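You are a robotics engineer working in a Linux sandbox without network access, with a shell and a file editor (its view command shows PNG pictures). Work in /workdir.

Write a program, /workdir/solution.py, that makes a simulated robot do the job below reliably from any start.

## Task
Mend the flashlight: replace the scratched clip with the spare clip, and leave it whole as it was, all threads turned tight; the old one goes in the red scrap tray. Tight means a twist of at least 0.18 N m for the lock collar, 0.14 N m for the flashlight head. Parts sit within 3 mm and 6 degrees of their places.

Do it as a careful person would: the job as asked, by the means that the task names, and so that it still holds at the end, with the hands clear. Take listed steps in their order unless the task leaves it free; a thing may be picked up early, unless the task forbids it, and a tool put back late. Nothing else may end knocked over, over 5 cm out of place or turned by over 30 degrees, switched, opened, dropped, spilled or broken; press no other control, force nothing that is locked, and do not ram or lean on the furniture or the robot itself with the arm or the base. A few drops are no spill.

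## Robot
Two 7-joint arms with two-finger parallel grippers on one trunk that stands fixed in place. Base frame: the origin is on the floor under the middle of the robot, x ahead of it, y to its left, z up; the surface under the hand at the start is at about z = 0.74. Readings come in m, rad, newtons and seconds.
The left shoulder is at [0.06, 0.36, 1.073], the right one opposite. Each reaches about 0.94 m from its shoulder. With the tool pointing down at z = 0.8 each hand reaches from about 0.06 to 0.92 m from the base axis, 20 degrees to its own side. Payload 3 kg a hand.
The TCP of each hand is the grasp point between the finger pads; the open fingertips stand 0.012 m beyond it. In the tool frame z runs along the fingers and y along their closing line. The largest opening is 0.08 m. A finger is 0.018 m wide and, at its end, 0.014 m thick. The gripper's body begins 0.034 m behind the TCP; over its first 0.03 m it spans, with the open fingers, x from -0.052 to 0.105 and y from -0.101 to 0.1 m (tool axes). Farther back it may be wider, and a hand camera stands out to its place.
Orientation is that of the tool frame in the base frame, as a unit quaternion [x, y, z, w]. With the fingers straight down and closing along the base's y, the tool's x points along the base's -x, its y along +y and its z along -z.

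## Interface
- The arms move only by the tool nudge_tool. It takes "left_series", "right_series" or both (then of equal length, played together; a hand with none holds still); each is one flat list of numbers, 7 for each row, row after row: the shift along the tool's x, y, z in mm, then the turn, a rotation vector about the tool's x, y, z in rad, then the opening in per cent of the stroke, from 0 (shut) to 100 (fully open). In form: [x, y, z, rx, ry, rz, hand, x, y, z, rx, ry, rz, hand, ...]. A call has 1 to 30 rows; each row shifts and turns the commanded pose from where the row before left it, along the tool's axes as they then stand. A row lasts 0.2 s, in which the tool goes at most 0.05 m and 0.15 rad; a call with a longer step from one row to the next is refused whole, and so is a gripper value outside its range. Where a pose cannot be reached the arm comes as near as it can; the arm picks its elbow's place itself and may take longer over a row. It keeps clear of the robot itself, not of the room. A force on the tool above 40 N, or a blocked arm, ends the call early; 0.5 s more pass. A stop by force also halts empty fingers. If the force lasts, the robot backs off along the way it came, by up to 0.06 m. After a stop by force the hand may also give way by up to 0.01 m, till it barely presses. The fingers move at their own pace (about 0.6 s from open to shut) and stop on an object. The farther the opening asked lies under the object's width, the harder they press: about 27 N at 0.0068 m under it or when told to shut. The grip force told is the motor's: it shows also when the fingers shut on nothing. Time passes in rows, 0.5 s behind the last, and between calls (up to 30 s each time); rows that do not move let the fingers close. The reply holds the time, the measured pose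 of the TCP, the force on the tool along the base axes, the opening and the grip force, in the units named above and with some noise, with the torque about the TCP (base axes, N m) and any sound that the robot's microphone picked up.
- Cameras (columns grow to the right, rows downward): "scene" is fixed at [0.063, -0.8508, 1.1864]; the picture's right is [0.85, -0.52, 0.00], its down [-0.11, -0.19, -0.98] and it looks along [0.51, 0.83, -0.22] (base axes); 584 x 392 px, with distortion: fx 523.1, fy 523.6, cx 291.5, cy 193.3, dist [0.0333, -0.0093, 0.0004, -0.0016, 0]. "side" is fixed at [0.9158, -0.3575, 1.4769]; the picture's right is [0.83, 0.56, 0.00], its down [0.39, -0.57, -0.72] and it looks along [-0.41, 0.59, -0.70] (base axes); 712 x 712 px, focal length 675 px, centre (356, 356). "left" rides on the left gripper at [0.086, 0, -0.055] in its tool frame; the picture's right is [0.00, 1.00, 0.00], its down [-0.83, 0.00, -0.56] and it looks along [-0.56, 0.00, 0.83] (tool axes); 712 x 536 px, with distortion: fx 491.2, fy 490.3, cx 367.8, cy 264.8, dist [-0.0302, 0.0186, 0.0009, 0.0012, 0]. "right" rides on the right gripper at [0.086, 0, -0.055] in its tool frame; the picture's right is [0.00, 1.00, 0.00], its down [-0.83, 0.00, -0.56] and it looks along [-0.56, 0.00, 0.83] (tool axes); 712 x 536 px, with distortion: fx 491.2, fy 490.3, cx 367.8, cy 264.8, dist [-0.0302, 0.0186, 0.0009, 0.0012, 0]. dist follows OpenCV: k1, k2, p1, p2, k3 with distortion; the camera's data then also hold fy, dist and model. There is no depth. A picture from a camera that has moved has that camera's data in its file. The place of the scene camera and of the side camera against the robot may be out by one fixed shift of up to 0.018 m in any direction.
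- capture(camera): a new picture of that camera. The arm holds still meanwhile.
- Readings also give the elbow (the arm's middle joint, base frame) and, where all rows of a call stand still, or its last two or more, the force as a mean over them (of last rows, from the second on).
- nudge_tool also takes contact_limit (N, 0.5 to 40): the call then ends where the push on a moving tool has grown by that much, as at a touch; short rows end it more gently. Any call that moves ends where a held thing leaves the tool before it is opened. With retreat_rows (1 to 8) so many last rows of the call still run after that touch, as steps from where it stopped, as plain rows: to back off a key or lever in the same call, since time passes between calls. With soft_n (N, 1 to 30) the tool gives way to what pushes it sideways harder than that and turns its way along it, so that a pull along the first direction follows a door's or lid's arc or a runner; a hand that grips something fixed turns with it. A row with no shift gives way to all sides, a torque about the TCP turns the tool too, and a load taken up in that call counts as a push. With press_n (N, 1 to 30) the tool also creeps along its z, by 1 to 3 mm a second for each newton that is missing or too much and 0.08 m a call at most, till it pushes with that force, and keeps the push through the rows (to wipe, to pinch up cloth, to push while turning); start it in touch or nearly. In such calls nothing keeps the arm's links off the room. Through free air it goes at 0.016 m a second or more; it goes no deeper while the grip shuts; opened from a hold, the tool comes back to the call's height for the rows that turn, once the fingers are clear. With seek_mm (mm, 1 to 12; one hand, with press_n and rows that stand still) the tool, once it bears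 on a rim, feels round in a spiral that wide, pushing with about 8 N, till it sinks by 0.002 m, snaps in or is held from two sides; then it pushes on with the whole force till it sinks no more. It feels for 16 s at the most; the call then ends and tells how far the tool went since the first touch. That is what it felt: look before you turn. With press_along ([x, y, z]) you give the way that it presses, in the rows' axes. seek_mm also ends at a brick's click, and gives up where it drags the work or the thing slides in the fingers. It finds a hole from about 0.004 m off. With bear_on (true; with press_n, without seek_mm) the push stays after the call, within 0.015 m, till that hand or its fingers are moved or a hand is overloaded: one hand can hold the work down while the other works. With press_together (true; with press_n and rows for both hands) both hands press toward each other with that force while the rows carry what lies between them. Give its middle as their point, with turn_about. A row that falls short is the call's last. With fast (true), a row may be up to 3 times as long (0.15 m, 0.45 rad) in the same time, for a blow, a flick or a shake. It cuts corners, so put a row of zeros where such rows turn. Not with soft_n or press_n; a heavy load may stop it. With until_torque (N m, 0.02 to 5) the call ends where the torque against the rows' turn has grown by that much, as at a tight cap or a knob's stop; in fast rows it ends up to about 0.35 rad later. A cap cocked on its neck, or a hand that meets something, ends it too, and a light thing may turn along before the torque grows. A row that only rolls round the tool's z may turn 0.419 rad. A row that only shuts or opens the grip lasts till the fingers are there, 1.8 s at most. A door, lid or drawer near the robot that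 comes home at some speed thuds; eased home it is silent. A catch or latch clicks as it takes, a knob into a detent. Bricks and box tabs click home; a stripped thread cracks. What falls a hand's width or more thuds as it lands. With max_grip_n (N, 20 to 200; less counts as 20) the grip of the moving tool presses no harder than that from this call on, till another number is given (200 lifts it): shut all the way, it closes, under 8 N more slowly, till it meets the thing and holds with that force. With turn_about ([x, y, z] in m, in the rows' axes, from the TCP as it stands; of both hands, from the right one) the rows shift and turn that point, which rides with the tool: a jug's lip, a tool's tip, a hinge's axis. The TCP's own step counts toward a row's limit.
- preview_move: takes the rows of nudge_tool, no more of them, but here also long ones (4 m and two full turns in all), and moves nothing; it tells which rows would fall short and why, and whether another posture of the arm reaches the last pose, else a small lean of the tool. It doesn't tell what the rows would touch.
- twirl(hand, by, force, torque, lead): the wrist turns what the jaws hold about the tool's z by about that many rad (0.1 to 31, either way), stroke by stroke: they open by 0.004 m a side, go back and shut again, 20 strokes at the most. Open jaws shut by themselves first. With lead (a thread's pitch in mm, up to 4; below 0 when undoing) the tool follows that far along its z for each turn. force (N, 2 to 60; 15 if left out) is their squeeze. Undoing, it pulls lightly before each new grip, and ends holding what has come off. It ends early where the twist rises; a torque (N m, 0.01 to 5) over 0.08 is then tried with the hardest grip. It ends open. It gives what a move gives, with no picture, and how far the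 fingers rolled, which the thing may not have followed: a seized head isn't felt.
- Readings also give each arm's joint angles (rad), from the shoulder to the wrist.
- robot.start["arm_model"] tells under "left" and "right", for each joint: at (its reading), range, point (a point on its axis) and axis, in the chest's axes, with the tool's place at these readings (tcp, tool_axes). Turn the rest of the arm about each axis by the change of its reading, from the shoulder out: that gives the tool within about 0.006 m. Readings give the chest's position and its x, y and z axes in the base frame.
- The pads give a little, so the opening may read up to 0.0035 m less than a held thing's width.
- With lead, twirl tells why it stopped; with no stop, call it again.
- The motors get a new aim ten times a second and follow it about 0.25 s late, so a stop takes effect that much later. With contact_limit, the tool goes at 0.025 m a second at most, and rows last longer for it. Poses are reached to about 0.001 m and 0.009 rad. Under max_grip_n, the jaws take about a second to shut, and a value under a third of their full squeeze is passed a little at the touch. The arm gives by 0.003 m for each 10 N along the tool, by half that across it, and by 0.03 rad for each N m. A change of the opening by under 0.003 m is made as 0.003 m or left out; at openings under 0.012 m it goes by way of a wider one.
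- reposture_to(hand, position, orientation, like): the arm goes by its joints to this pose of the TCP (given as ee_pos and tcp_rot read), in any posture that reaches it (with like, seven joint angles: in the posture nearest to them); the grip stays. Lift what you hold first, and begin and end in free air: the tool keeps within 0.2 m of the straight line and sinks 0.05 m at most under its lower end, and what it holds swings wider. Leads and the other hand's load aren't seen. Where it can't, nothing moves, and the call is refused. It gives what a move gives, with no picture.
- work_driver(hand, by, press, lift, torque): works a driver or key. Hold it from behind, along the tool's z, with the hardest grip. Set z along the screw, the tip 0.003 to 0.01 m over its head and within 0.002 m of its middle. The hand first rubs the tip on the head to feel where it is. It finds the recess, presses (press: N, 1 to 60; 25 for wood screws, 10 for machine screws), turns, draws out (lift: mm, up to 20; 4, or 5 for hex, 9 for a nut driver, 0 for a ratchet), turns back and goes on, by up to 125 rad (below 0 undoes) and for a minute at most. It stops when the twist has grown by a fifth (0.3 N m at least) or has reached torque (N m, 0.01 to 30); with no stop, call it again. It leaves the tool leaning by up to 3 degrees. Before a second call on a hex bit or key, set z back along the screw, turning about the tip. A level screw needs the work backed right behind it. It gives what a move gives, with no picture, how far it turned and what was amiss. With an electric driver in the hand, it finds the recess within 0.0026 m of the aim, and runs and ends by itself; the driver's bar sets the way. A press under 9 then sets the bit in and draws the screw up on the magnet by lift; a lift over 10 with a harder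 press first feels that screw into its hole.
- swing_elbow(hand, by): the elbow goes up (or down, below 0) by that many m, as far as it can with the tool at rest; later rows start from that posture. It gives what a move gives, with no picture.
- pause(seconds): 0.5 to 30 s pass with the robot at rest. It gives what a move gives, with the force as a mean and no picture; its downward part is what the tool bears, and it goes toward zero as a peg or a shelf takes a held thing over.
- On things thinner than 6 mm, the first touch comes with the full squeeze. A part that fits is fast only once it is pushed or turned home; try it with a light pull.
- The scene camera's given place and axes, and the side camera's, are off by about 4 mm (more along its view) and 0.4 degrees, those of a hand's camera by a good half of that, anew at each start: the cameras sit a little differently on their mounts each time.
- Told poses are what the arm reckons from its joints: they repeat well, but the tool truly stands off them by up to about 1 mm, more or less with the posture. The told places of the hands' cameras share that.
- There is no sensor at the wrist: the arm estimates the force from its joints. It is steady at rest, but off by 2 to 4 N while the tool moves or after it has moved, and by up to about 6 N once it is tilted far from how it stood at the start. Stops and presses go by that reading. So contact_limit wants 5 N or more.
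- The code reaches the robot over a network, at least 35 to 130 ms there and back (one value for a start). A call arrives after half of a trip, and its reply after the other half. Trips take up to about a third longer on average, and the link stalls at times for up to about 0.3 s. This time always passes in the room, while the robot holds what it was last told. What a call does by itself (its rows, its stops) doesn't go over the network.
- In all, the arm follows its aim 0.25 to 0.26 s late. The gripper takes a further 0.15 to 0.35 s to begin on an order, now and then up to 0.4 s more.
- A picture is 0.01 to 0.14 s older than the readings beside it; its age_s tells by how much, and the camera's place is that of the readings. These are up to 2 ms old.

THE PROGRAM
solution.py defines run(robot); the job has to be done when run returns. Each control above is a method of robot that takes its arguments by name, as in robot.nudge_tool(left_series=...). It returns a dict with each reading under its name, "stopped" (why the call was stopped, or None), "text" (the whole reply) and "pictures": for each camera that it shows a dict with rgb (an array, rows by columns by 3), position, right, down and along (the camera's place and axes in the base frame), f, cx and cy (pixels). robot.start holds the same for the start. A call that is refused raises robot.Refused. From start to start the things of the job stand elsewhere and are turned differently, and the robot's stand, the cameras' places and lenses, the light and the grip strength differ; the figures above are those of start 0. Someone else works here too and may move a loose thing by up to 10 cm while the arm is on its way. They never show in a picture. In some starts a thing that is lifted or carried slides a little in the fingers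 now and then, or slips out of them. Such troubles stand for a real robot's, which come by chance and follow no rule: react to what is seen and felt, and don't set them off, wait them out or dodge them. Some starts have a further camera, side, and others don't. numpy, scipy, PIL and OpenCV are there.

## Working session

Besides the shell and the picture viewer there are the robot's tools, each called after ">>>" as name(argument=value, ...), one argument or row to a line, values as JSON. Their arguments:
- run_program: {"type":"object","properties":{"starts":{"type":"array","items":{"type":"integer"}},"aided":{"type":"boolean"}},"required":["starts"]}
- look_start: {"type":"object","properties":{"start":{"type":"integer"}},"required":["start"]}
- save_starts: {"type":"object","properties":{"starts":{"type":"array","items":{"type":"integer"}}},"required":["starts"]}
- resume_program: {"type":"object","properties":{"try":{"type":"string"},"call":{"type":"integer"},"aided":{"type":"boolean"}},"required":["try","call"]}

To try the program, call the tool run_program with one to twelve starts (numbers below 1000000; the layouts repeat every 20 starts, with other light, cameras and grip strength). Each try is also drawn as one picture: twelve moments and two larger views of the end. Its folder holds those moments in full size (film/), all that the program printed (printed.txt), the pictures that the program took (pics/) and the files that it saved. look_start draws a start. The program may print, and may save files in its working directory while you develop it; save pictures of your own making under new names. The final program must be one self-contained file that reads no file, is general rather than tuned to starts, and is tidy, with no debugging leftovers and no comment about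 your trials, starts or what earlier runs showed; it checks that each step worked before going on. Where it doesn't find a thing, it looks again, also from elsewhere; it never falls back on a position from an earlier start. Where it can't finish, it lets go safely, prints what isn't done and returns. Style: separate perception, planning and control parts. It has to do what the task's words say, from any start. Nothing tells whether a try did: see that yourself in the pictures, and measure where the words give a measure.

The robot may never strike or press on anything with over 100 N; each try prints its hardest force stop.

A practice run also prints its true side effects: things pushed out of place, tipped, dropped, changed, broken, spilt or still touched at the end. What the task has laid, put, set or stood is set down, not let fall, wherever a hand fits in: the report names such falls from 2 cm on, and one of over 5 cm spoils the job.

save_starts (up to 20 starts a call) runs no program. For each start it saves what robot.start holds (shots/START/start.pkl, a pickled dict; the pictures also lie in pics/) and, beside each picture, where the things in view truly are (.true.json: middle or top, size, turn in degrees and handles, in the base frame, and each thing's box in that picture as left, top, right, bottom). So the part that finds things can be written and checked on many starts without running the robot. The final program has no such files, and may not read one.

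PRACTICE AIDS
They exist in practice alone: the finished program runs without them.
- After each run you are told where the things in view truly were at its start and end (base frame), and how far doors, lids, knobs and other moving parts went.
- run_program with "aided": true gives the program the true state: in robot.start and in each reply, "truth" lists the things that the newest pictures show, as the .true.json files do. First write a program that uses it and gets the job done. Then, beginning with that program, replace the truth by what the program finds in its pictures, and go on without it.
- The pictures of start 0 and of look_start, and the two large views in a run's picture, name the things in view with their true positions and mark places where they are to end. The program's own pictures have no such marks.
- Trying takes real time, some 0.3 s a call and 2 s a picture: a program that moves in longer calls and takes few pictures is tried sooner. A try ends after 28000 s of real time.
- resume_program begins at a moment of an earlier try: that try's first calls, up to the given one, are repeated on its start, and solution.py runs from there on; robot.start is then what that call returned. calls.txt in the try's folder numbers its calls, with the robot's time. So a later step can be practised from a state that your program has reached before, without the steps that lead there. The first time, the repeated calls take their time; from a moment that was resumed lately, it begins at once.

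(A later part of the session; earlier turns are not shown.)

```bash
cd /workdir; cat src/30_view.py src/40_things.py
```

```text
# ======================================================================================
# Perception: pictures and outlines
# ======================================================================================


def ramp(values, low, high):
    """0 at low, 1 at high; low may be the greater of the two."""
    return np.clip((values - low) / (high - low), 0, 1)


class View:
    """A picture with its camera, and maps that tell how well each pixel fits a colour."""

    def __init__(self, picture, camera=None, tool=None, gap=None):
        self.rgb = cv2.GaussianBlur(picture["rgb"].astype(np.float32), (0, 0), 0.8)
        self.camera = told_camera(picture) if camera is None else camera
        self.tool, self.gap = tool, gap
        self.focal = np.array([picture["f"], picture.get("fy", picture["f"])])
        self.centre = np.array([picture["cx"], picture["cy"]])
        self.distortion = np.array(picture.get("dist", np.zeros(5)), float)
        self.size = np.array(self.rgb.shape[1::-1])

    def project(self, points):
        """Pixels of points; those behind or far beside the camera land far outside."""
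        local = apply(inverse(self.camera), points)
        x, y = np.moveaxis(local[..., :2] / np.maximum(local[..., 2:], 0.005), -1, 0)
        k1, k2, p1, p2, k3 = self.distortion
        r2 = np.minimum(x * x + y * y, 1.5)
        radial = 1 + r2 * (k1 + r2 * (k2 + r2 * k3))
        cross = np.clip(2 * x * y, -1.5, 1.5)
        u = x * radial + p1 * cross + p2 * (r2 + 2 * np.minimum(x * x, 1.5))
        v = y * radial + p2 * cross + p1 * (r2 + 2 * np.minimum(y * y, 1.5))
        pixels = np.stack([u, v], -1) * self.focal + self.centre
        return np.where(local[..., 2:] > 0.005, pixels, -1e4)

    def scale(self, point):
        """Pixels per metre at a point."""
        return self.focal[0] / distance(point, self.camera[:3, 3])

    def on_plane(self, pixel, height):
        """The point at a given height that a pixel shows."""
        ray = self.camera[:3, :3] @ (*(np.subtract(pixel, self.centre) / self.focal), 1.0)
        return self.camera[:3, 3] + ray * (height - self.camera[2, 3]) / min(ray[2], -0.05)

    def sample(self, image, pixels, outside=0.0):
        pixels = np.asarray(pixels, np.float32)
        flat = pixels.reshape(-1, pixels.shape[-2], 2)
        values = cv2.remap(image, flat, None, cv2.INTER_LINEAR,
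                           borderMode=cv2.BORDER_CONSTANT, borderValue=outside)
        return values.reshape(pixels.shape[:-1] + image.shape[2:])

    @cached_property
    def open_view(self):
        mask = np.ones(self.rgb.shape[:2], np.float32)
        if self.tool is not None:
            for corners in finger_blocks(self.gap):
                pixels = self.project(apply(self.tool, corners)).round().astype(np.int32)
                cv2.fillConvexPoly(mask, cv2.convexHull(pixels), 0.0)
        return mask

    @cached_property
    def tones(self):
        """Log red/green, log green/blue and brightness, all relative to the bench's wood."""
        logs = np.log(self.rgb + 4)
        a, b = logs[..., 0] - logs[..., 1], logs[..., 1] - logs[..., 2]
        light = self.rgb.mean(2)
        wood = (a > 0.08) & (a < 0.55) & (b > 0.18) & (b < 0.65) & (light > 80)
        if wood.mean() < 0.02:
            return a - 0.22, b - 0.33, light / 140
        return a - np.median(a[wood]), b - np.median(b[wood]), light / np.median(light[wood])

    @cached_property
    def colours(self):
        a, b, light = self.tones
        lit = ramp(light, 0.04, 0.10)
        maps = {
            "green": ramp(0.75 * b - a, 0.12, 0.36) * ramp(a, 0.05, -0.1) * lit,
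            "orange": ramp(a, 0.18, 0.38) * ramp(b, -0.08, 0.1) * lit,
            "red": ramp(a, 0.30, 0.55) * ramp(b, 0.15, -0.02) * lit,
            "blue": ramp(a + b, -0.68, -0.98) * ramp(b, -0.3, -0.42) * lit,
            "black": ramp(light + 0.3 * np.clip(a + b, -0.55, 0.2), 0.38, 0.08),
            "dark": ramp(np.log(light + 0.02), -0.6, -2.2),
            "pale": ramp(light - 0.8 * (a + b), 0.3, 1.3),
            "grey": ramp(np.hypot(a + 0.2, b + 0.32), 0.32, 0.18) * ramp(light, 0.15, 0.3),
            "white": ramp(b, -0.14, -0.2) * ramp(np.abs(a + 0.16), 0.2, 0.12) * ramp(light, 0.5, 0.7),
            "wood": ramp(np.hypot(a - 0.03, b - 0.03), 0.24, 0.18) * ramp(light, 0.25, 0.4),
        }
        return {name: image.astype(np.float32) for name, image in maps.items()}

    @cached_property
    def paper(self):
        """Mask of large white sheets, with whatever is printed on them."""
        white = ((self.colours["white"] > 0.5) & (self.open_view > 0.5)).astype(np.uint8)
        white = cv2.morphologyEx(white, cv2.MORPH_OPEN, np.ones((7, 7)))
        white = cv2.morphologyEx(white, cv2.MORPH_CLOSE, np.ones((11, 11)))
        mask = np.zeros(white.shape, np.float32)
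        for contour in cv2.findContours(white, cv2.RETR_EXTERNAL, cv2.CHAIN_APPROX_SIMPLE)[0]:
            if cv2.contourArea(contour) > 4000:
                cv2.fillConvexPoly(mask, cv2.convexHull(contour), 1.0)
        return mask


def told_camera(picture):
    axes = np.column_stack([picture["right"], picture["down"], picture["along"]])
    return pose(picture["position"], Rotation.from_matrix(axes).as_matrix())


def paint(view, faces, corner, shape, zoom):
    """Mask of faces (in the base frame) in a zoomed window of the picture."""
    mask = np.zeros(shape, np.uint8)
    pixels = np.clip((view.project(faces) - corner) * zoom, -2e4, 2e4)
    for face in (pixels * 8).round().astype(np.int32):
        cv2.fillConvexPoly(mask, face, 1, shift=3)
    return mask


def outline(view, shape, where, hidden_by=()):
    """Visible outline of a shape: its points, their pixels and the outward normals there."""
    zoom = 3
    ends = view.project(apply(where, shape.edges))
    pixels, along = ends.mean(1), ends[:, 1] - ends[:, 0]
    length = np.linalg.norm(along, axis=1, keepdims=True)
    normals = along[:, ::-1] * (1, -1) / np.maximum(length, 1e-6)
    usable = (length[:, 0] > 0.5) & np.all((pixels > 3) & (pixels < view.size - 4), axis=1)
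    if not usable.any():
        return np.zeros((0, 3)), np.zeros((0, 2)), np.zeros((0, 2))
    points, pixels, normals = shape.points[usable], pixels[usable], normals[usable]
    corner = pixels.min(0) - 8
    window = ((pixels.max(0) + 8 - corner) * zoom).astype(int)[::-1]

    def at(mask, step):
        column, row = ((pixels + step * normals - corner) * zoom).round().astype(int).T
        return mask[row, column].astype(int)

    body = paint(view, apply(where, shape.faces), corner, window, zoom)
    side = at(body, -0.9) - at(body, 0.9)
    keep = (side != 0) & (at(body, -3) - at(body, 3) == side)
    keep &= view.sample(view.open_view, pixels + 3 * side[:, None] * normals) > 0.5
    for other, other_pose in hidden_by:
        cover = paint(view, apply(other_pose, other.faces), corner, window, zoom)
        keep &= at(cover, -4) + at(cover, 0) + at(cover, 4) == 0
    return points[keep], pixels[keep], (normals * side[:, None])[keep]


def find_edges(view, colour, pixels, normals, reach):
    """Along each normal, where the colour ends, and how distinctly (0 to 1)."""
    steps = np.arange(-reach - 4, reach + 4.1, 0.5)
    lines = pixels[:, None] + steps[None, :, None] * normals[:, None]
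    profile = ndimage.uniform_filter1d(view.sample(view.colours[colour], lines), 5, axis=1)
    drop = profile[:, :-8] - profile[:, 8:]
    steps = steps[4:-4]
    best = np.argmax(drop * (1 - 0.3 * np.abs(steps) / (reach + 2)), axis=1)
    rgb = np.sqrt(view.sample(view.rgb, lines))
    contrast = ((rgb[:, 3:-5] - rgb[:, 5:-3]) ** 2).sum(2) ** 2
    contrast *= np.abs(steps - steps[best, None]) <= 1.5
    offsets = (contrast * steps).sum(1) / (contrast.sum(1) + 1e-9)
    return offsets, np.clip(drop[np.arange(len(best)), best], 0, 1)


def adjust(sightings, count, reach):
    """Numbers, of about unit size, that lay outlines on the edges in the pictures.

    Each sighting is (view, shape, place, hidden_by), where place gives the shape's pose for a set
    of numbers. One more number allows for blur, which makes things look a little fatter or thinner.
    Also returns the share of the outlines that then lies on an edge.
    """
    numbers, support = np.zeros(count), 0.0
    for search in (reach, reach, reach / 2, max(reach / 4, 3), 3):
        slopes, offsets, strengths = [], [], []
        for view, shape, place, hidden_by in sightings:
            points, pixels, normals = outline(view, shape, place(numbers), hidden_by)
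            if len(points) == 0:
                continue
            offset, strength = find_edges(view, shape.colour, pixels, normals, search)
            here, *nudged = [view.project(apply(place(numbers + step), points))
                             for step in np.vstack([np.zeros(count), 0.01 * np.eye(count)])]
            slopes.append(((np.array(nudged) - here) * normals).sum(2).T / 0.01)
            offsets.append(offset + ((pixels - here) * normals).sum(1))
            strengths.append(strength)
        if sum(map(len, offsets)) < 10:
            return np.zeros(count), 0.0
        slope, offset, strength = np.vstack(slopes), np.hstack(offsets), np.hstack(strengths)
        slope = np.column_stack([slope, np.full(len(slope), 0.6)])
        step = np.zeros(count + 1)
        for width in np.geomspace(search, max(search / 6, 0.7), 8):
            weight = strength / (1 + ((offset - slope @ step) / width) ** 2) ** 2 / 4
            step = np.linalg.solve(slope.T @ (weight[:, None] * slope) + np.eye(count + 1),
                                   slope.T @ (weight * offset) - (*numbers, 0))
        numbers = numbers + step[:-1]
        support = float(np.mean((np.abs(offset - slope @ step) < 1.5) & (strength > 0.15)))
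    return numbers, support


def fit_pose(view, shape, guess, spread, hidden_by=(), reach=12, frame=np.eye(4)):
    """Pose of a shape near guess, and its support; spread bounds three shifts and three turns."""

    def place(numbers):
        return frame @ moved(guess, numbers * spread)

    numbers, support = adjust([(view, shape, place, hidden_by)], 6, reach)
    return moved(guess, numbers * spread), support
# ======================================================================================
# Perception: finding the things
# ======================================================================================

ON_A_PLANE = np.array([0.005, 0.005, 0.0, 0.0, 0.0, 0.1])
GOOD_FIT = 0.55


def turned(rest, count, span=2 * np.pi):
    """A resting pose turned to evenly spaced headings."""
    return [upright((0, 0), 0, yaw) @ rest for yaw in np.arange(count) * span / count]


def unhidden(view, hidden_by):
    """Mask of the pixels that neither the fingers nor the given (shape, pose) pairs cover."""
    mask = view.open_view
    for shape, where in hidden_by:
        mask = mask * (1 - paint(view, apply(where, shape.faces), 0, mask.shape, 1))
    return mask


def silhouette(view, shape, where, margin):
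    """Mask of a shape in a window round it, and the window's corner."""
    faces = apply(where, shape.faces)
    pixels = view.project(faces).reshape(-1, 2)
    corner = np.floor(pixels.min(0)).astype(int) - margin
    window = np.minimum(np.ceil(pixels.max(0)).astype(int) + margin - corner, view.size)
    return paint(view, faces, corner, window[::-1], 1), corner


def cut_out(image, corner, shape):
    shift = np.float32([[1, 0, -corner[0]], [0, 1, -corner[1]]])
    return cv2.warpAffine(image, shift, shape[::-1], flags=cv2.INTER_NEAREST)


def match(view, evidence, shape, where, search):
    """Slide a shape over the picture by up to search metres: its best pose and score (up to 1)."""
    middle = apply(where, shape.points.mean(0))
    scale = view.scale(middle)
    rim, search = int(0.003 * scale) + 2, int(search * scale) + 2
    body, corner = silhouette(view, shape, where, rim)
    if body.sum() < 20:
        return where, 0.0
    halo = cv2.dilate(body, np.ones((2 * rim + 1,) * 2)) - body
    template = (body / body.sum() - halo / max(halo.sum(), 1)).astype(np.float32)
    window = cut_out(evidence, corner - search, tuple(np.add(body.shape, 2 * search)))
    _, score, _, best = cv2.minMaxLoc(cv2.matchTemplate(window, template, cv2.TM_CCORR))
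    pixel = view.project(middle)
    shift = view.on_plane(pixel + best - search, middle[2]) - view.on_plane(pixel, middle[2])
    return shifted(where, shift), score


def candidates(view, shape, rests, hidden_by=()):
    """For each patch of a shape's colour, the resting pose that explains it best; the best first."""
    evidence = (view.colours[shape.colour] - 0.5) * unhidden(view, hidden_by)
    _, _, stats, centres = cv2.connectedComponentsWithStats((evidence > 0).astype(np.uint8))
    size = np.ptp(shape.points, axis=0).max()
    found = []
    for area, centre in zip(stats[1:, cv2.CC_STAT_AREA], centres[1:]):
        if area < 40:
            continue
        middles = [apply(rest, shape.points.mean(0)) for rest in rests]
        guesses = [shifted(rest, view.on_plane(centre, middle[2]) - middle)
                   for rest, middle in zip(rests, middles)]
        if not 0.15 < area / max(silhouette(view, shape, guesses[0], 1)[0].sum(), 1) < 5:
            continue
        where, score = max((match(view, evidence, shape, guess, size / 3) for guess in guesses),
                           key=lambda result: result[1])
        foot = view.project([(*where[:2, 3], BENCH)])
        if score > 0.25 and view.sample(view.paper, foot)[0] < 0.5:
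            found.append((where, score))
    return sorted(found, key=lambda result: -result[1])


def sightings_of(view, shape, rests, hidden_by=(), least_score=0.0, cores=()):
    """Poses of what looks like a shape in one of the given resting poses; the best first.

    cores are shapes that stand in its hole.
    """
    for guess, score in candidates(view, shape, rests, hidden_by)[:4]:
        reach = np.clip(0.003 * view.scale(guess[:3, 3]), 6, 14)
        covers = [*hidden_by, *((core, guess) for core in cores)]
        where, support = fit_pose(view, shape, guess, ON_A_PLANE, covers, reach)
        if score > least_score and support > GOOD_FIT:
            yield where


def has_wooden_core(view, where, height):
    """Tells the spare clip, which shows the peg in its middle, from the top with its reflector."""
    core = apply(where, box((-5, 0, 5), (-5, 0, 5), (height / MM,)))
    return view.sample(view.colours["wood"], view.project(core)).mean() > 0.6


def find_fixture(view):
    """Pose of the blue fixture that has a flashlight standing in it, or None."""
    for guess, _ in candidates(view, FIXTURE, turned(upright((0, 0), BENCH), 12, np.pi))[:3]:
        where, support = fit_pose(view, FIXTURE, guess, ON_A_PLANE, [(FLASHLIGHT, guess)], reach=8)
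        _, crowned = fit_pose(view, BEZEL, raised(where, 0.123), ON_A_PLANE, reach=8)
        if min(support, crowned) > GOOD_FIT:
            return where
    return None


def bench_points(centre, radius, step):
    offsets = np.mgrid[-radius:radius:step, -radius:radius:step].reshape(2, -1).T
    offsets = offsets[np.linalg.norm(offsets, axis=1) < radius]
    return np.column_stack([centre[:2] + offsets, np.full(len(offsets), BENCH)])


def find_card(view, around):
    """Pose of the leaning instruction card's lower edge, with x pointing behind it, or None."""
    points = bench_points(around, 0.4, 0.005)
    white = view.sample(view.paper * view.colours["white"], view.project(points))
    points = points[(white > 0.5) & (points[:, 0] > around[0]), :2]
    if len(points) < 200:
        return None
    edges = []
    for yaw in np.radians(np.arange(-45, 46, 2)):
        depths = (points - around[:2]) @ direction(yaw)
        front = np.percentile(depths, 0.5)
        edges.append((np.sum(depths < front + 0.015), yaw, front))
    _, yaw, front = max(edges)
    return upright(around[:2] + front * direction(yaw), BENCH, yaw)


def is_bare(view, xy, radius, hidden_by=(), least_seen=0.95):
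    """Whether a round patch of the bench is seen to be free."""
    pixels = view.project(bench_points(np.asarray(xy), radius, 0.004))
    seen = view.sample(unhidden(view, hidden_by), pixels) > 0.5
    wood = view.sample(view.colours["wood"], pixels) > 0.3
    return seen.mean() > least_seen and wood[seen].mean() > 0.97


def best_heading(views, shape, guesses, hidden_by):
    """The heading, near one of the guessed poses, that suits a shape best; and its support."""
    results = []
    for guess in guesses:
        def place(numbers, guess=guess):
            return moved(guess, (0, 0, 0, 0, 0, 0.2 * numbers[0]))

        numbers, support = adjust([(view, shape, place, hidden_by) for view in views], 1, 12)
        results.append((part_yaw(place(numbers)), support))
    return max(results, key=lambda result: result[1])


def calibrate(views, fixture, crown, crown_pose):
    """How a hand's camera sits on its mount, from pictures of the flashlight taken all round.

    crown is the shape uppermost on the barrel. Returns the change to the mount, the poses of the
    fixture and the crown, and the support.
    """
    spread = np.r_[np.array([3, 3, 4, 5, 5, 5, 5, 5, 30, 5, 5]), [0.2] * 3 * len(views)] * MM

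    def unpack(numbers):
        values = numbers * spread
        (x, y, yaw, crown_x, crown_y), jitter = values[6:11], values[11:].reshape(-1, 3)
        return (moved(np.eye(4), values[:6]), moved(fixture, (x, y, 0, 0, 0, yaw)),
                shifted(crown_pose, (crown_x, crown_y, 0)), jitter)

    def placer(index, which):
        def place(numbers):
            change, *poses, jitter = unpack(numbers)
            camera = views[index].camera
            return camera @ inverse(camera @ change) @ shifted(poses[which], jitter[index])
        return place

    sightings = []
    for index, view in enumerate(views):
        sightings += [(view, FIXTURE_TOP, placer(index, 0), [(FLASHLIGHT, fixture)]),
                      (view, crown, placer(index, 1), ())]
    numbers, support = adjust(sightings, len(spread), 24)
    return (*unpack(numbers)[:3], support)
```

```bash
cd /workdir; cat src/45_scene.py src/50_plan.py
```

```text
def resting(shape, rotation, height):
    """Pose in which a turned shape rests on a level surface, centred over the origin."""
    points = shape.faces.reshape(-1, 3) @ rotation.T
    middle = (points.min(0) + points.max(0)) / 2
    return pose((-middle[0], -middle[1], height - points[:, 2].min()), rotation)


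CLIP_LYING = np.radians(56)


class Scene:
    """What is known of the things on the bench."""

    def __init__(self):
        self.top = Part("top", BEZEL, TOP, 0.040, BENCH + 0.123, 0.0207)
        self.lanyard = Part("lanyard ring", LANYARD, LANYARD, 0.033, BENCH + 0.117, 0.0012,
                            (90, 75, 105, 62, 118, -90, -75, -105, -62, -118))
        self.grip = Part("grip ring", GRIP, GRIP, 0.042, BENCH + 0.109, 0.0012)
        self.old = Part("scratched clip", OLD_CLIP, OLD_CLIP, 0.034, BENCH + 0.105, -0.0075,
                        (0, 15, -15), (20, 30))
        self.spare = Part("spare clip", SPARE_CLIP, SPARE_CLIP, 0.034, BENCH + 0.105, -0.006,
                          (0, 15, -15, 30, -30, 180, 160, -160), (0, 6, 12, 18, 25, -12, -25), "peg")
        self.parts = [self.top, self.lanyard, self.grip, self.old, self.spare]
        self.fixture = self.axis = self.tray = self.peg = self.card = self.overview = None

    def stack(self, without=None):
        return [part for part in self.parts if part.place == "flashlight" and part is not without]

    def covers(self, wanted=None):
        """What may hide a thing in a picture, as (shape, pose) pairs."""
        covers = [(part.body, part.where) for part in self.parts
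                  if part is not wanted and part.place in ("hand", "flashlight")]
        stem = column((15, 26), (15, 105), (12, 105), (12, 132))
        return covers + [(Shape(None, stem), upright(self.axis, BENCH))]

    def covers_on_barrel(self, part):
        """What stands above a seated part."""
        neck = column((12.2, part.body.points[:, 2].max() / MM), (12.2, (NECK_TOP - part.seat) / MM))
        above = [(other.body, other.where) for other in self.stack() if other.seat > part.seat]
        return above + [(Shape(None, neck), part.seated(self.axis))]

    def set_axis(self, xy):
        self.axis = np.array(xy[:2])
        for part in self.stack():
            before = part.seated(self.axis) if part.where is None else part.where
            part.where = upright(self.axis, before[2, 3], part_yaw(before))

    def crown(self):
        """The shape uppermost on the barrel, and its pose."""
        if self.top.place == "flashlight":
            return BEZEL, self.top.where
        return BORE, upright(self.axis, NECK_TOP)

    def measure_axis(self, view):
        """The barrel has some play in its socket, so its upper end is measured anew each time."""
        held = [(part.body, part.where) for part in self.parts if part.place == "hand"]
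        where, support = fit_pose(view, *self.crown(), (0.003, 0.003, 0, 0, 0, 0), held, reach=14)
        if support > GOOD_FIT:
            self.set_axis(where[:, 3])
        return support > GOOD_FIT

    def measure_headings(self, views):
        """Note which way the lanyard's eye and the clip point while the flashlight is whole."""
        guesses = [upright(self.axis, self.lanyard.seat, yaw) for yaw in np.arange(12) * np.pi / 6]
        eye, support = best_heading(views, EYE, guesses, self.covers_on_barrel(self.lanyard))
        if support < 0.4:
            return False
        facing = max(views, key=lambda view: (self.axis - view.camera[:2, 3]) @ direction(eye))
        leg, support = best_heading([facing], OLD_LEG, [upright(self.axis, self.old.seat, eye)],
                                    self.covers_on_barrel(self.old))
        self.lanyard.home_yaw = eye
        self.old.home_yaw = self.spare.home_yaw = leg if support > 0.45 else eye
        for part in self.stack():
            part.where = part.seated(self.axis)
        return True

    def measure_seated(self, view, part):
        """Pose of a part on the barrel, or None if it is not seen there."""
        spread = (0.0004, 0.0004, 0.002, 0.0, 0.0, 0.1)
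        where, support = fit_pose(view, part.look, part.where, spread, self.covers_on_barrel(part))
        return where if support > 0.45 else None

    def measure_grasp(self, view, part, grasp):
        """The tool's pose in the frame of the part that it holds, and the support for that."""
        spread = (0.001, 0.0004, 0.002, 0.01, 0.02 if part is self.top else 0.08, 0.04)
        in_hand, support = fit_pose(view, part.look, inverse(grasp), spread, reach=14, frame=view.tool)
        return inverse(in_hand), support

    def find_on_bench(self, view, part):
        rests = turned(upright((0, 0), BENCH), 1 if part.is_round else 24)
        for where in sightings_of(view, part.look, rests, self.covers(part), 0.42 if part is self.top else 0):
            if part is not self.top or not has_wooden_core(view, where, 0.038):
                part.where = upright(where[:, 3], BENCH, part_yaw(part.where if part.is_round else where))
                return True
        return False

    def find_on_peg(self, view):
        rests = [upright((0, 0), PEG_SEAT)]
        for where in sightings_of(view, SPARE_RING, rests, self.covers(), cores=[PEG_TIP]):
            if has_wooden_core(view, where, 0.007):
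                self.peg = upright(where[:, 3], BENCH, 0 if self.peg is None else part_yaw(self.peg))
                self.spare.where = raised(self.peg, PEG_SEAT - BENCH)
                self.measure_leg(view)
                return True
        return False

    def measure_leg(self, view):
        """Which way the spare clip points on its peg; tells whether its leg is seen."""
        xy = self.peg[:2, 3]
        facing = heading(xy - view.camera[:2, 3])
        guesses = [upright(xy, PEG_SEAT, facing + turn) for turn in np.radians(range(-70, 71, 20))]
        yaw, support = best_heading([view], SPARE_LEG, guesses, [(PEG_HEAD, guesses[0])])
        if support > 0.65:
            self.peg, self.spare.where = upright(xy, BENCH, yaw), upright(xy, PEG_SEAT, yaw)
        return support > 0.65

    def find_part(self, view, part):
        """Look for a loose part anywhere in a picture; tells whether it was found."""
        return self.find_on_peg(view) if part.place == "peg" else self.find_on_bench(view, part)

    def find_tray(self, view):
        rests = turned(upright((0, 0), BENCH), 18, np.pi)
        where = next(sightings_of(view, TRAY, rests, self.covers()), None)
        if where is None and self.tray is not None:
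            where, support = fit_pose(view, TRAY, self.tray, ON_A_PLANE, self.covers())
            where = where if support > GOOD_FIT else None
        if where is not None:
            self.tray = where
        return where is not None

    def update(self, view):
        """Take in a picture from high up; returns the loose things that it shows."""
        self.overview = view
        card = find_card(view, self.fixture[:3, 3])
        if card is not None:
            self.card = card
        seen = [part for part in self.parts if part.place in ("peg", "bench") and self.find_part(view, part)]
        return seen + ([TRAY] if self.find_tray(view) else [])
# ======================================================================================
# Planning
# ======================================================================================

WRIST_RANGE = (-3.55, 1.95)
FINGERTIP = 0.0123
FINGER_ROOM = 0.007
HOVER = 0.045
CARD_LEAN = np.radians(28)


class Block:
    """A box with round upright corners, standing on its origin, that the hand keeps clear of."""

    def __init__(self, where, half_x, half_y, height, corner=0.0):
        self.into = inverse(where @ pose(height / 2 * UP))
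        self.half = np.array([half_x - corner, half_y - corner, height / 2])
        self.corner = corner

    def distance(self, points):
        beyond = np.abs(apply(self.into, points)) - self.half
        x, y, z = np.maximum(beyond, 0).T
        across = np.hypot(x, y) + np.minimum(beyond[:, :2].max(1), 0) - self.corner
        return np.min(np.hypot(np.maximum(across, 0), z) + np.minimum(np.maximum(across, beyond[:, 2]), 0))


def post(xy, radius, top):
    return Block(upright(xy, BENCH), radius, radius, top - BENCH, radius)


def obstacles(scene, without=()):
    """Blocks round all known things; without names parts, or places whose post is left out."""
    blocks = [Block(scene.fixture, 0.032, 0.032, 0.026), Block(scene.fixture, 0.012, 0.054, 0.008)]
    if "flashlight" not in without:
        blocks += [post(scene.axis, 0.02, BENCH + 0.105), post(scene.axis, 0.013, NECK_TOP)]
        blocks += [post(scene.axis, 0.022, part.seat + part.body.points[:, 2].max()) for part in scene.stack()]
    if scene.peg is not None:
        blocks.append(Block(scene.peg, 0.03, 0.03, 0.01))
        if "peg" not in without:
            blocks.append(post(scene.peg[:, 3], 0.02, PEG_SEAT + 0.007))
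    if scene.tray is not None:
        for side in (-1, 1):
            blocks += [Block(scene.tray @ pose((0.059 * side, 0, 0)), 0.008, 0.045, 0.025),
                       Block(scene.tray @ pose((0, 0.049 * side, 0)), 0.055, 0.008, 0.025)]
    if scene.card is not None:
        leaning = scene.card @ pose(rotation=rotation_about((0, CARD_LEAN, 0))) @ pose((0.05, 0, 0))
        blocks.append(Block(leaning, 0.05, 0.45, 0.31))
    for part in scene.parts:
        if part.place in ("bench", "tray") and part not in without:
            points = apply(part.where, part.body.points)
            middle = (points.min(0) + points.max(0)) / 2
            blocks.append(post(middle, np.linalg.norm((points - middle)[:, :2], axis=1).max(), points[:, 2].max()))
    return blocks


def grid(xs, ys, zs):
    return np.stack(np.meshgrid(xs, ys, zs), -1).reshape(-1, 3) * MM


HAND_BODY = np.vstack([
    grid(np.linspace(-52, 105, 12), np.linspace(-101, 101, 15), [-34]),
    grid([-52, 105], np.linspace(-101, 101, 15), [-49, -64, -80]),
    grid([-60], np.linspace(-45, 45, 7), np.linspace(-95, -260, 10)),
])


def hand_points(gap, load=None, grasp=None):
    """Points on the outside of the hand, and of what it holds, in the tool frame."""
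    half = gap / 2 / MM
    points = [HAND_BODY]
    for z, outside in ((FINGERTIP / MM, 14), (5, 16), (-2, 17), (-9, 18), (-17, 21), (-25, 25)):
        points.append(grid([-9, -3, 3, 9], np.outer((-1, 1), (half, half + 7, half + outside)).ravel(), [z]))
    if load is not None:
        points.append(apply(inverse(grasp), load.body.points[::7]))
    return np.vstack(points)


def clearance(tool, points, blocks):
    placed = apply(tool, points)
    return min(block.distance(placed) for block in blocks)


def wrist_roll(arm, tool):
    """About what the arm's last joint reads at this pose of the tool."""
    middle = np.mean(WRIST_RANGE)
    return middle + wrap(arm.handedness * (tool_yaw(tool) - heading(tool[:3, 3] - arm.shoulder)) - middle)


def yaw_for_roll(arm, xy, roll):
    return heading(np.subtract(xy[:2], arm.shoulder[:2])) + arm.handedness * roll


def stretch(arm, tool):
    """Distance from the shoulder to the middle of the wrist."""
    flange = tool[:3, 3] - 0.207 * tool[:3, 2] - arm.shoulder
    axial = flange @ tool[:3, 2]
    return np.hypot(axial, np.linalg.norm(flange - axial * tool[:3, 2]) - 0.088)


def within_reach(arm, tool):
    """A pose to look from, drawn toward the shoulder as far as the arm needs."""
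    while stretch(arm, tool) > 0.69:
        tool = shifted(tool, (*(-0.005 * direction(heading(tool[:3, 3] - arm.shoulder))), 0))
    return tool


def effort(arm, tool, points, blocks, lift=0.08):
    """0 for a pose that is easy and roomy, more near any limit, infinite beyond one."""
    reach = max(stretch(arm, tool), stretch(arm, raised(tool, lift)))
    roll = wrist_roll(arm, tool)
    spare_roll = min(roll - WRIST_RANGE[0], WRIST_RANGE[1] - roll)
    if reach > 0.711 or spare_roll < 0.12:
        return np.inf
    room = clearance(tool, points, blocks)
    if room < 0.001:
        return np.inf
    return 4 * ramp(reach, 0.685, 0.711) ** 2 + 2 * ramp(spare_roll, 0.5, 0.1) + 5 * ramp(room, 0.02, 0) ** 2


def path_between(arm, start, end, step, turn):
    """Poses along a straight line; the tool turns the way round that the wrist allows."""
    swing = arm.handedness * (wrist_roll(arm, end) - wrist_roll(arm, start))
    swing += wrap(tool_yaw(end) - tool_yaw(start) - swing)
    lean = rotation_vector(start[:3, :3].T @ rotation_about(-swing * UP) @ end[:3, :3])
    shift = end[:3, 3] - start[:3, 3]
    count = int(max(np.linalg.norm(shift) / step, (abs(swing) + np.linalg.norm(lean)) / turn)) + 1
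    return [pose(start[:3, 3] + share * shift,
                 rotation_about(share * swing * UP) @ start[:3, :3] @ rotation_about(share * lean))
            for share in np.arange(1, count + 1) / count]


def route(arm, end, points, blocks):
    """Waypoints that take the hand to a pose over whatever stands in the way."""
    start = arm.tool
    for height in np.arange(min(start[2, 3], end[2, 3]), 1.15, 0.01):
        first, last = (raised(tool, max(height - tool[2, 3], 0)) for tool in (start, end))
        path = [first] + path_between(arm, first, last, 0.015, 0.15)
        if all(clearance(tool, points, blocks) > 0.014 for tool in path):
            return [first, last, end]
    raise Trouble("there is no free way for the hand")


def grasps(part):
    """Poses of the tool in a part's frame that can hold it, each with how little it is liked."""
    yaws = range(0, 360, 15) if part.is_round else part.yaws
    for rank, yaw in enumerate(np.radians(yaws)):
        for lean in np.radians(part.leans):
            height = part.tips + FINGERTIP * np.cos(lean) + 0.009 * abs(np.sin(lean))
            dislike = 3 * abs(lean - np.radians(part.leans[0])) + (0 if part.is_round else 0.15 * rank)
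            yield tool_pose(height * UP, yaw, lean), dislike


def best_place(arm, scene, part, grasp, goal, options):
    """Of (pose, dislike) options for a held part, the pose that suits the arm best, and its cost."""
    points = hand_points(part.width + 2 * FINGER_ROOM, part, grasp)
    blocks = obstacles(scene, (part, goal))
    best, least = None, np.inf
    for where, dislike in sorted(options, key=lambda option: option[1]):
        if dislike < least:
            cost = dislike + effort(arm, where @ grasp, points, blocks)
            if cost < least:
                best, least = where, cost
    return best, least


def places(scene, part, goal):
    """Poses that a part may be given on the flashlight or in the tray, with dislikes."""
    if goal == "tray":
        options = []
        for steeper, drop, dislike in ((0, 0, 0), (0.2, 0, 0.7), (0.35, 0, 2), (0.35, 0.02, 9)):
            lying = resting(part.body, rotation_about((0, CLIP_LYING - steeper, 0)), TRAY_FLOOR - BENCH + drop)
            options += [(scene.tray @ pose((x, y, 0)) @ rest, dislike + 20 * np.hypot(x, y))
                        for rest in turned(lying, 24)
                        for x, y in ((0, 0), (0.012, 0), (-0.012, 0), (0, 0.008), (0, -0.008))]
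        return options
    seat = part.seated(scene.axis)
    if part is scene.top:
        return [(seat @ spin, 0.0) for spin in turned(np.eye(4), 24)]
    return [(moved(seat, (0, 0, 0, 0, 0, np.radians(1.5))), 0.0)]


def parking_places(scene, part, taken=()):
    """Free places on the bench, away from everything that the hand still has to get at."""
    others = [other.where[:2, 3] for other in scene.parts if other.place == "bench" and other is not part]
    stations = [thing[:2, 3] for thing in (scene.tray, scene.peg) if thing is not None]
    options = []
    for radius in (0.11, 0.135, 0.16):
        for angle in np.radians(range(0, 360, 15)):
            xy = scene.axis + radius * direction(angle)
            nearest = min((distance(xy, other) for other in [*others, *taken]), default=1.0)
            if nearest > 0.065 and is_bare(scene.overview, xy, 0.035):
                dislike = 6 * radius + ramp(nearest, 0.1, 0.065)
                dislike += sum(2 * ramp(distance(xy, station), 0.2, 0.1) for station in stations)
                options += [(upright(xy, BENCH, yaw), dislike) for yaw in np.radians(range(0, 360, 20))]
    return options


def plan_pick(arms, scene, part, goal):
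    """The arm and the grasp that suit both where a part lies and where it is to go."""
    points = hand_points(part.width + 2 * FINGER_ROOM)
    blocks = obstacles(scene, (part, part.place))
    options = []
    for rank, arm in enumerate(arms):
        for grasp, dislike in grasps(part):
            tool = part.where @ grasp
            swing = abs(wrist_roll(arm, tool) - wrist_roll(arm, arm.tool))
            options.append((1.5 * rank + dislike + 0.1 * swing + effort(arm, tool, points, blocks), arm, grasp))
    best, least = None, np.inf
    for cost, arm, grasp in sorted(options, key=lambda option: option[0])[:40]:
        if cost < least and goal != "bench":
            cost += best_place(arm, scene, part, grasp, goal, places(scene, part, goal))[1]
        if cost < least:
            best, least = (arm, grasp), cost
    if best is None:
        raise Trouble(f"no hand can take the {part.name} to the {goal}")
    return best
```

```bash
cd /workdir; cat src/60_arm.py src/70_job.py
```

```text
# ======================================================================================
# Control: one arm
# ======================================================================================

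CAMERA_MOUNT = pose((0.086, 0, -0.055), rotation_about((0, -0.5971, 0)) @ rotation_about(np.pi / 2 * UP))
FULL_OPENING = 0.08
ROW_TIME = 0.2
TOUCH = 6.0
SINKING_SPEED = 0.09
STILL = np.zeros(6)


class Arm:
    """Moves one hand and keeps its readings."""

    def __init__(self, robot, side):
        self.robot, self.side = robot, side
        self.reading = robot.start
        chest = pose(robot.start["chest position"], np.transpose(robot.start["chest axes"]))
        self.shoulder = apply(chest, robot.start["arm_model"][side]["point"][0])
        self.handedness = 1 if side == "left" else -1
        self.mount, self.calibrated = CAMERA_MOUNT, False
        self.opening = self.gap

    @property
    def tool(self):
        rotation = Rotation.from_quat(self.reading[f"{self.side}_tcp_rot"]).as_matrix()
        return pose(self.reading[f"{self.side}_ee_pos"], rotation)

    @property
    def gap(self):
        return self.reading[f"{self.side}_finger_gap"]

    @property
    def twist(self):
        """The torque on the tool about the vertical; positive against tightening."""
        return self.reading[f"{self.side}_ft_torque"][2]

    def play(self, steps, **options):
        """Play rows of shift and turn along the tool's axes; tells why they were stopped, if so."""
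        hand = np.clip(100 * self.opening / FULL_OPENING, 0, 100)
        for first in range(0, len(steps), 30):
            series = [float(value) for step in steps[first:first + 30]
                      for value in (*np.divide(step[:3], MM), *step[3:], hand)]
            self.reading = self.robot.nudge_tool(**{f"{self.side}_series": series}, **options)
            if self.reading["stopped"]:
                break
        return self.reading["stopped"]

    def follow(self, path, rests=0, **options):
        """Go from where the tool stands through a list of closely spaced poses."""
        reached, steps = self.tool, []
        for target in path:
            change = inverse(reached) @ target
            steps.append(np.r_[change[:3, 3].round(4), rotation_vector(change).round(3)])
            reached = reached @ moved(np.eye(4), steps[-1])
        return self.play(steps + [STILL] * rests, **options)

    def go(self, *waypoints, speed=0.15):
        """Move through waypoints in free air and come to rest."""
        path = []
        for start, end in zip([self.tool, *waypoints], waypoints):
            pace = min(speed, SINKING_SPEED) if end[2, 3] < min(start[2, 3] - 0.005, 1.0) else speed
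            path += path_between(self, start, end, pace * ROW_TIME, 0.13)
        stopped = self.follow(path, rests=2)
        if stopped:
            raise Trouble(f"the {self.side} arm was stopped: {stopped}")
        if distance(self.tool[:3, 3], waypoints[-1][:3, 3]) > 0.015:
            raise Trouble(f"the {self.side} arm fell short of its aim")

    def lift(self, height, speed=0.05):
        self.go(raised(self.tool, height), speed=speed)

    def lower(self, depth):
        """Go straight down until something is felt; tells whether it was."""
        count = int(depth / 0.005) + 1
        path = [raised(self.tool, -depth * step / count) for step in range(1, count + 1)]
        return bool(self.follow(path, contact_limit=TOUCH))

    def roll(self, angle, advance=0.0, **options):
        """Turn about the tool's axis, clockwise from above, and advance along it."""
        count = int(abs(angle) / 0.4) + 1
        shares = np.arange(1, count + 1) / count
        return self.follow([self.tool @ upright((0, 0), share * advance, share * angle) for share in shares],
                           **options)

    def set_fingers(self, opening, **options):
        self.opening = opening
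        self.play([STILL], **options)

    def look(self):
        picture = self.robot.capture(camera=self.side)["pictures"][self.side]
        tool = pose(self.tool[:3, 3], told_camera(picture)[:3, :3] @ CAMERA_MOUNT[:3, :3].T)
        return View(picture, tool @ self.mount, tool, self.gap)
# ======================================================================================
# Control: the job
# ======================================================================================

ATTEMPTS = 6
STROKE_ROLLS = (-2.4, 0.74)
TIGHT_TWIST = 0.3
LEAST_TWIST = 0.22
FIRST_STATIONS = ((0, 0.57, 0.04), (0, 0.57, 0.35), (1, 0.57, -0.3), (1, 0.38, -0.1), (0, 0.38, 0.25))
SURVEY_STATIONS = ((-0.09, -0.03, 0), (-0.07, -0.2, 0), (-0.07, 0.12, 0), (-0.2, -0.03, 0),
                   (0, -0.16, 60), (0, 0.1, -60))


class Job:
    """Carries the parts about, checking each step and trying it again where it failed."""

    def __init__(self, robot):
        self.scene = Scene()
        self.arms = [Arm(robot, "left"), Arm(robot, "right")]
        self.arm = self.held = self.grasp = None

    # ---- Moving and looking ----

    def travel(self, target):
        if self.scene.fixture is None:
            waypoints = [raised(self.arm.tool, max(1.05 - self.arm.tool[2, 3], 0)), target]
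        else:
            points = hand_points(self.arm.gap, self.held, self.grasp)
            waypoints = route(self.arm, target, points, obstacles(self.scene))
        self.arm.go(*waypoints, speed=0.12 if self.held else 0.2)

    def stand_aside(self):
        self.travel(tool_pose((0.4, 0.42 * self.arm.handedness, 1.12)))

    def use(self, arm):
        if arm is not self.arm:
            self.stand_aside()
            self.arm = arm
        if self.scene.fixture is not None and not arm.calibrated:
            self.calibrate()

    def look(self):
        view = self.arm.look()
        if self.held:
            self.held.where = view.tool @ inverse(self.grasp)
        return view

    def look_down_on(self, point, yaw):
        self.travel(within_reach(self.arm, tool_pose(point + 0.055 * UP, yaw)))
        return self.look()

    def find_flashlight(self):
        self.arm = self.arms[1]
        for index, x, y in FIRST_STATIONS:
            self.use(self.arms[index])
            self.travel(tool_pose((x, y, 1.12), 0, -0.25))
            view = self.look()
            fixture = find_fixture(view)
            if fixture is not None:
                self.scene.fixture = fixture
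                self.scene.set_axis(fixture[:, 3])
                self.scene.update(view)
                self.arms.sort(key=lambda arm: distance(arm.shoulder, fixture[:3, 3]))
                self.use(self.arms[0])
                return
        raise Trouble("the flashlight was not found")

    def calibrate(self):
        """Look at the flashlight from all round, to learn how the camera sits on the hand."""
        arm, scene = self.arm, self.scene
        for rise in (0.0, 0.02, 0.04):
            crown, crown_pose = scene.crown()
            summit = apply(crown_pose, crown.points)[:, 2].max() + rise
            views = []
            for roll, height in ((1.2, 0.07), (0, 0.035), (-1.2, 0.07), (-2.4, 0.035)):
                station = tool_pose((*scene.axis, summit + height), yaw_for_roll(arm, scene.axis, roll))
                self.travel(within_reach(arm, station))
                views.append(self.look())
            change, fixture, crown_pose, support = calibrate(views, scene.fixture, crown, crown_pose)
            if support > 0.65:
                arm.mount = arm.mount @ change
                for view in views:
                    view.camera = view.camera @ change
                scene.fixture = fixture
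                scene.set_axis(crown_pose[:, 3])
                if crown is BORE or scene.measure_headings(views):
                    arm.calibrated = True
                    return
        raise Trouble("the flashlight could not be measured")

    def survey(self, *wanted):
        """Look over the bench from high up, from further places until all that is wanted is seen."""
        missing = set(wanted)
        for x, y, yaw in SURVEY_STATIONS:
            station = tool_pose((*(self.scene.axis + (x, y)), 1.115), np.radians(yaw), -0.25)
            self.travel(within_reach(self.arm, station))
            missing -= set(self.scene.update(self.look()))
            if not missing:
                return
        raise Trouble("something is not to be seen on the bench")

    def inspect(self, part, yaw):
        """Measure a part from close by, where it is believed to be."""
        scene = self.scene
        if part.place != "flashlight":
            summit = apply(part.where, part.body.points)[:, 2].max()
            for turn in (0, 2, -2):
                view = self.look_down_on(np.array([*part.where[:2, 3], summit]), yaw + turn)
                if not scene.find_part(view, part):
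                    raise Trouble(f"the {part.name} is no longer where it was")
                if part.place != "peg" or scene.measure_leg(view):
                    return
            raise Trouble("the leg of the spare clip is not seen")
        crown, crown_pose = scene.crown()
        view = self.look_down_on(apply(crown_pose, (0, 0, crown.points[:, 2].max())), yaw)
        if not scene.measure_axis(view):
            raise Trouble("the flashlight does not look as it should")
        if part is not scene.old and part is not scene.top:
            where = scene.measure_seated(view, part)
            if where is None:
                part.place = "lost"
                raise Trouble(f"the {part.name} is not seen on the flashlight")
            part.where = where

    # ---- Taking ----

    def holds(self, part):
        return abs(self.arm.gap - part.width) < 0.004

    def close_on(self, part, grasp, **options):
        """Come down round a part and shut the fingers on it; returns the grasp as it turned out."""
        arm, target = self.arm, part.where @ grasp
        arm.opening = part.width + 2 * FINGER_ROOM
        self.travel(raised(target, HOVER))
        if arm.lower(arm.tool[2, 3] - target[2, 3] - 0.003):
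            raise Trouble(f"the fingers met something on their way to the {part.name}")
        arm.go(target)
        arm.set_fingers(0, **options)
        if not self.holds(part):
            raise Trouble(f"the fingers did not close on the {part.name}")
        in_hand = inverse(arm.tool) @ part.where
        return inverse(shifted(in_hand, (0, -in_hand[1, 3], 0)))

    def take(self, part, goal):
        scene = self.scene
        self.survey(*([part] if part.place in ("peg", "bench") else []), *([TRAY] if goal == "tray" else []))
        if part is scene.top and part.place == "flashlight":
            return self.unscrew()
        for _ in range(3):
            others = [arm for arm in self.arms if arm is not self.arm]
            arm, grasp = plan_pick([self.arm, *others], scene, part, goal)
            self.use(arm)
            expected = part.where
            self.inspect(part, part_yaw(expected) if part.place == "peg" else tool_yaw(expected @ grasp))
            if distance(part.where[:3, 3], expected[:3, 3]) < 0.01 and turn_between(part.where, expected) < 0.15:
                break
        else:
            raise Trouble(f"the {part.name} keeps changing its place")
        grasp = self.close_on(part, grasp, max_grip_n=200)
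        clear = {"flashlight": NECK_TOP, "peg": PEG_SEAT + 0.007}.get(part.place, part.where[2, 3]) + 0.012
        self.held, self.grasp, part.place = part, grasp, "hand"
        arm.lift(clear - part.where[2, 3])

    # ---- Putting ----

    def check_load(self):
        """Make sure that the part is still held, and see how it now sits in the fingers."""
        part = self.held
        if not self.holds(part):
            raise Trouble(f"the {part.name} slipped out")
        view = self.look()
        grasp, support = self.scene.measure_grasp(view, part, self.grasp)
        if support > GOOD_FIT:
            self.grasp = grasp
            part.where = view.tool @ inverse(grasp)
        return view

    def land(self, where, place, short=0.003, beyond=0.006):
        """Lower the held part until it stands at its place, and let go."""
        arm, part, target = self.arm, self.held, where @ self.grasp
        touched = arm.lower(arm.tool[2, 3] - target[2, 3] + beyond)
        if not self.holds(part):
            raise Trouble(f"the {part.name} slipped out")
        if not touched and place != "tray":
            raise Trouble(f"nothing bears the {part.name}")
        if arm.tool[2, 3] - target[2, 3] > short:
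            raise Trouble(f"the {part.name} met something above its place")
        part.where, part.place = arm.tool @ inverse(self.grasp), place
        self.held = None
        arm.set_fingers(arm.gap + 2 * FINGER_ROOM)
        arm.lift(HOVER, speed=0.08)

    def choose_place(self, goal, options):
        where, _ = best_place(self.arm, self.scene, self.held, self.grasp, goal, options)
        if where is None:
            raise Trouble(f"the hand finds no way to put the {self.held.name} on the {goal}")
        return where

    def put_on_bench(self, part):
        taken = []
        for _ in range(4):
            where = self.choose_place("bench", parking_places(self.scene, part, taken))
            self.travel(raised(where @ self.grasp, 0.06))
            view = self.check_load()
            if is_bare(view, where[:2, 3], 0.028, self.scene.covers(), least_seen=0.3):
                self.travel(raised(where @ self.grasp, 0.04))
                return self.land(where, "bench", short=0.006)
            taken.append(where[:2, 3])
        raise Trouble("there is no free place on the bench")

    def put_in_tray(self, part):
        scene = self.scene
        for _ in range(4):
            expected = scene.tray
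            where = self.choose_place("tray", places(scene, part, "tray"))
            self.travel(raised(where @ self.grasp, 0.09))
            if not scene.find_tray(self.check_load()):
                self.survey(TRAY)
            elif distance(scene.tray[:2, 3], expected[:2, 3]) < 0.004:
                self.travel(raised(where @ self.grasp, 0.05))
                return self.land(where, "tray", short=0.012, beyond=0.004)
        raise Trouble("the tray keeps changing its place")

    def put_on_flashlight(self, part):
        arm, scene = self.arm, self.scene
        where = self.choose_place("flashlight", places(scene, part, "flashlight"))
        over = raised(where, NECK_TOP - part.seat)
        hover = raised(over @ self.grasp, 0.065)
        aside = -0.025 * np.sign(hover[:3, 1] @ (hover[:3, 3] - arm.shoulder)) * hover[:3, 1]
        self.travel(shifted(hover, aside))
        if not scene.measure_axis(self.check_load()):
            raise Trouble("the neck of the barrel is not seen")
        over[:2, 3] = where[:2, 3] = scene.axis
        arm.go(raised(over @ self.grasp, 0.065), raised(over @ self.grasp, 0.03), speed=0.08)
        if arm.lower(0.021):
            raise Trouble(f"the {part.name} met something above the neck")
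        self.check_load()
        for height in (0.0055, 0.0025):
            arm.go(raised(over @ self.grasp, height))
        yaw = tool_yaw(arm.tool)
        self.land(raised(where, THREAD_LENGTH if part is scene.top else 0), "flashlight", short=0.0025)
        self.inspect(part, yaw)

    # ---- The thread ----

    def grip_top(self, undo, **options):
        """Take the top with the wrist wound up for a stroke."""
        top = self.scene.top
        roll = STROKE_ROLLS[(self.arm.handedness > 0) != undo]
        yaw = yaw_for_roll(self.arm, self.scene.axis, roll)
        self.inspect(top, yaw)
        self.close_on(top, tool_pose((top.tips + FINGERTIP) * UP, yaw - part_yaw(top.where)), **options)

    def regrip(self, angle, **options):
        """Let go of the top, roll the wrist by angle and take it again."""
        arm, top = self.arm, self.scene.top
        arm.set_fingers(top.width + 2 * FINGER_ROOM)
        if arm.roll(angle):
            raise Trouble("the wrist was stopped")
        arm.set_fingers(0, **options)
        if not self.holds(top):
            raise Trouble("the fingers did not close on the top")

    def unscrew(self):
        arm, scene, top = self.arm, self.scene, self.scene.top
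        self.grip_top(True, max_grip_n=200)
        for stroke in range(1, 17):
            if arm.roll(-np.pi, -THREAD_PITCH / 2):
                raise Trouble("the top does not turn")
            grasp = tool_pose((arm.tool[2, 3] - top.seat - THREAD_LENGTH) * UP)
            if stroke * THREAD_PITCH / 2 > THREAD_LENGTH * 1.1 and self.comes_off():
                self.held, self.grasp, top.place = top, grasp, "hand"
                arm.lift(0.012)
                return
            self.regrip(np.pi)
        raise Trouble("the top does not come off")

    def comes_off(self):
        """Lift the top a little: while its thread still holds, the barrel rises with it."""
        arm, scene = self.arm, self.scene
        arm.lift(0.008, speed=0.02)
        view = self.look()
        covers = [(TOP, upright(scene.axis, view.tool[2, 3] - scene.top.tips - FINGERTIP))]
        supports = [fit_pose(view, GRIP, raised(scene.grip.where, rise), (0.0005, 0.0005, 0.0005, 0, 0, 0),
                             covers + [(LANYARD, raised(scene.lanyard.where, rise))], reach=5)[1]
                    for rise in (0, 0.008)]
        if supports[0] > max(supports[1], 0.3):
            return True
        arm.lift(-0.008, speed=0.02)
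        return False

    def steady_twist(self):
        before = self.arm.twist
        self.arm.play([STILL])
        return (before + self.arm.twist) / 2

    def try_twist(self):
        """Creep on with the full grip, then let go: the twist that the top bore.

        The reading's zero wanders as the arm moves, so only its drop on letting go is trusted.
        """
        arm = self.arm
        slack = arm.twist
        arm.set_fingers(0, max_grip_n=200)
        for _ in range(8):
            arm.roll(0.012)
            if arm.twist - slack > TIGHT_TWIST + 0.08:
                break
        loaded = self.steady_twist()
        arm.set_fingers(self.scene.top.width + 2 * FINGER_ROOM)
        return loaded - self.steady_twist()

    def tighten(self):
        """Tells whether the top is at the end of its thread and has borne the full twist there."""
        self.arm.set_fingers(self.scene.top.width + 2 * FINGER_ROOM)
        twists = [self.try_twist()]
        while len(twists) < 12 and np.mean(twists[-2:]) > 0.1:
            twists.append(self.try_twist())
            if len(twists) >= 3 and np.mean(twists[-3:]) > TIGHT_TWIST:
                return True
        return len(twists) == 12 and np.mean(twists[-6:]) > LEAST_TWIST

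    def screw_on(self):
        arm, top = self.arm, self.scene.top
        self.grip_top(False, max_grip_n=22)
        for _ in range(14):
            start = tool_yaw(arm.tool)
            if arm.roll(np.pi, THREAD_PITCH / 2, until_torque=0.25) and self.tighten():
                arm.lift(HOVER)
                top.where = top.seated(self.scene.axis)
                return
            self.regrip(-((start - tool_yaw(arm.tool) + 0.5) % (2 * np.pi) - 0.5), max_grip_n=22)
        raise Trouble("the top does not get tight")

    # ---- Whole steps ----

    def search(self, part):
        """Find a part that left the fingers."""
        part.place = "bench"
        self.survey(part)

    def arrived(self, part, goal):
        if part.place != goal or goal != "flashlight" or part is self.scene.top:
            return part.place == goal
        askew = 0 if part.is_round else abs(wrap(part_yaw(part.where) - part.home_yaw - np.radians(1.5)))
        return abs(part.where[2, 3] - part.seat) < 0.002 and askew < np.radians(3)

    def back_off(self):
        """After a step that failed: note a part that is gone, and rise clear."""
        arm = self.arm
        if self.held and not self.holds(self.held):
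            self.held.place, self.held = "lost", None
        if not self.held:
            arm.set_fingers(min(max(arm.gap, 0.042) + 2 * FINGER_ROOM, 0.06))
        arm.lift(max(min(0.06, 1.0 - arm.tool[2, 3]), 0))
        if self.held:
            self.survey()

    def move(self, part, goal):
        put = {"bench": self.put_on_bench, "tray": self.put_in_tray, "flashlight": self.put_on_flashlight}[goal]
        for _ in range(ATTEMPTS):
            try:
                if part.place == "lost":
                    self.search(part)
                if part.place != "hand" and not self.arrived(part, goal):
                    self.take(part, goal)
                if part.place == "hand":
                    put(part)
                if self.arrived(part, goal):
                    return
            except Trouble as trouble:
                print(f"Trying again: {trouble}.")
                self.back_off()
        raise Trouble(f"the {part.name} could not be put on the {goal}")

    def steps(self):
        scene = self.scene
        return [
            ("find the flashlight", self.find_flashlight),
            ("take off the top", lambda: self.move(scene.top, "bench")),
            ("take off the lanyard ring", lambda: self.move(scene.lanyard, "bench")),
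            ("take off the grip ring", lambda: self.move(scene.grip, "bench")),
            ("lay the scratched clip in the tray", lambda: self.move(scene.old, "tray")),
            ("fit the spare clip", lambda: self.move(scene.spare, "flashlight")),
            ("put back the grip ring", lambda: self.move(scene.grip, "flashlight")),
            ("put back the lanyard ring", lambda: self.move(scene.lanyard, "flashlight")),
            ("put back the top", lambda: self.move(scene.top, "flashlight")),
            ("screw the top tight", self.screw_on),
            ("look the work over", self.survey),
        ]


def run(robot):
    job = Job(robot)
    steps = job.steps()
    for index, (_, step) in enumerate(steps):
        try:
            step()
        except (Trouble, robot.Refused) as trouble:
            print(f"Stopped: {trouble}. Not done: {'; '.join(name for name, _ in steps[index:])}.")
            return
    print("The flashlight is mended.")
```

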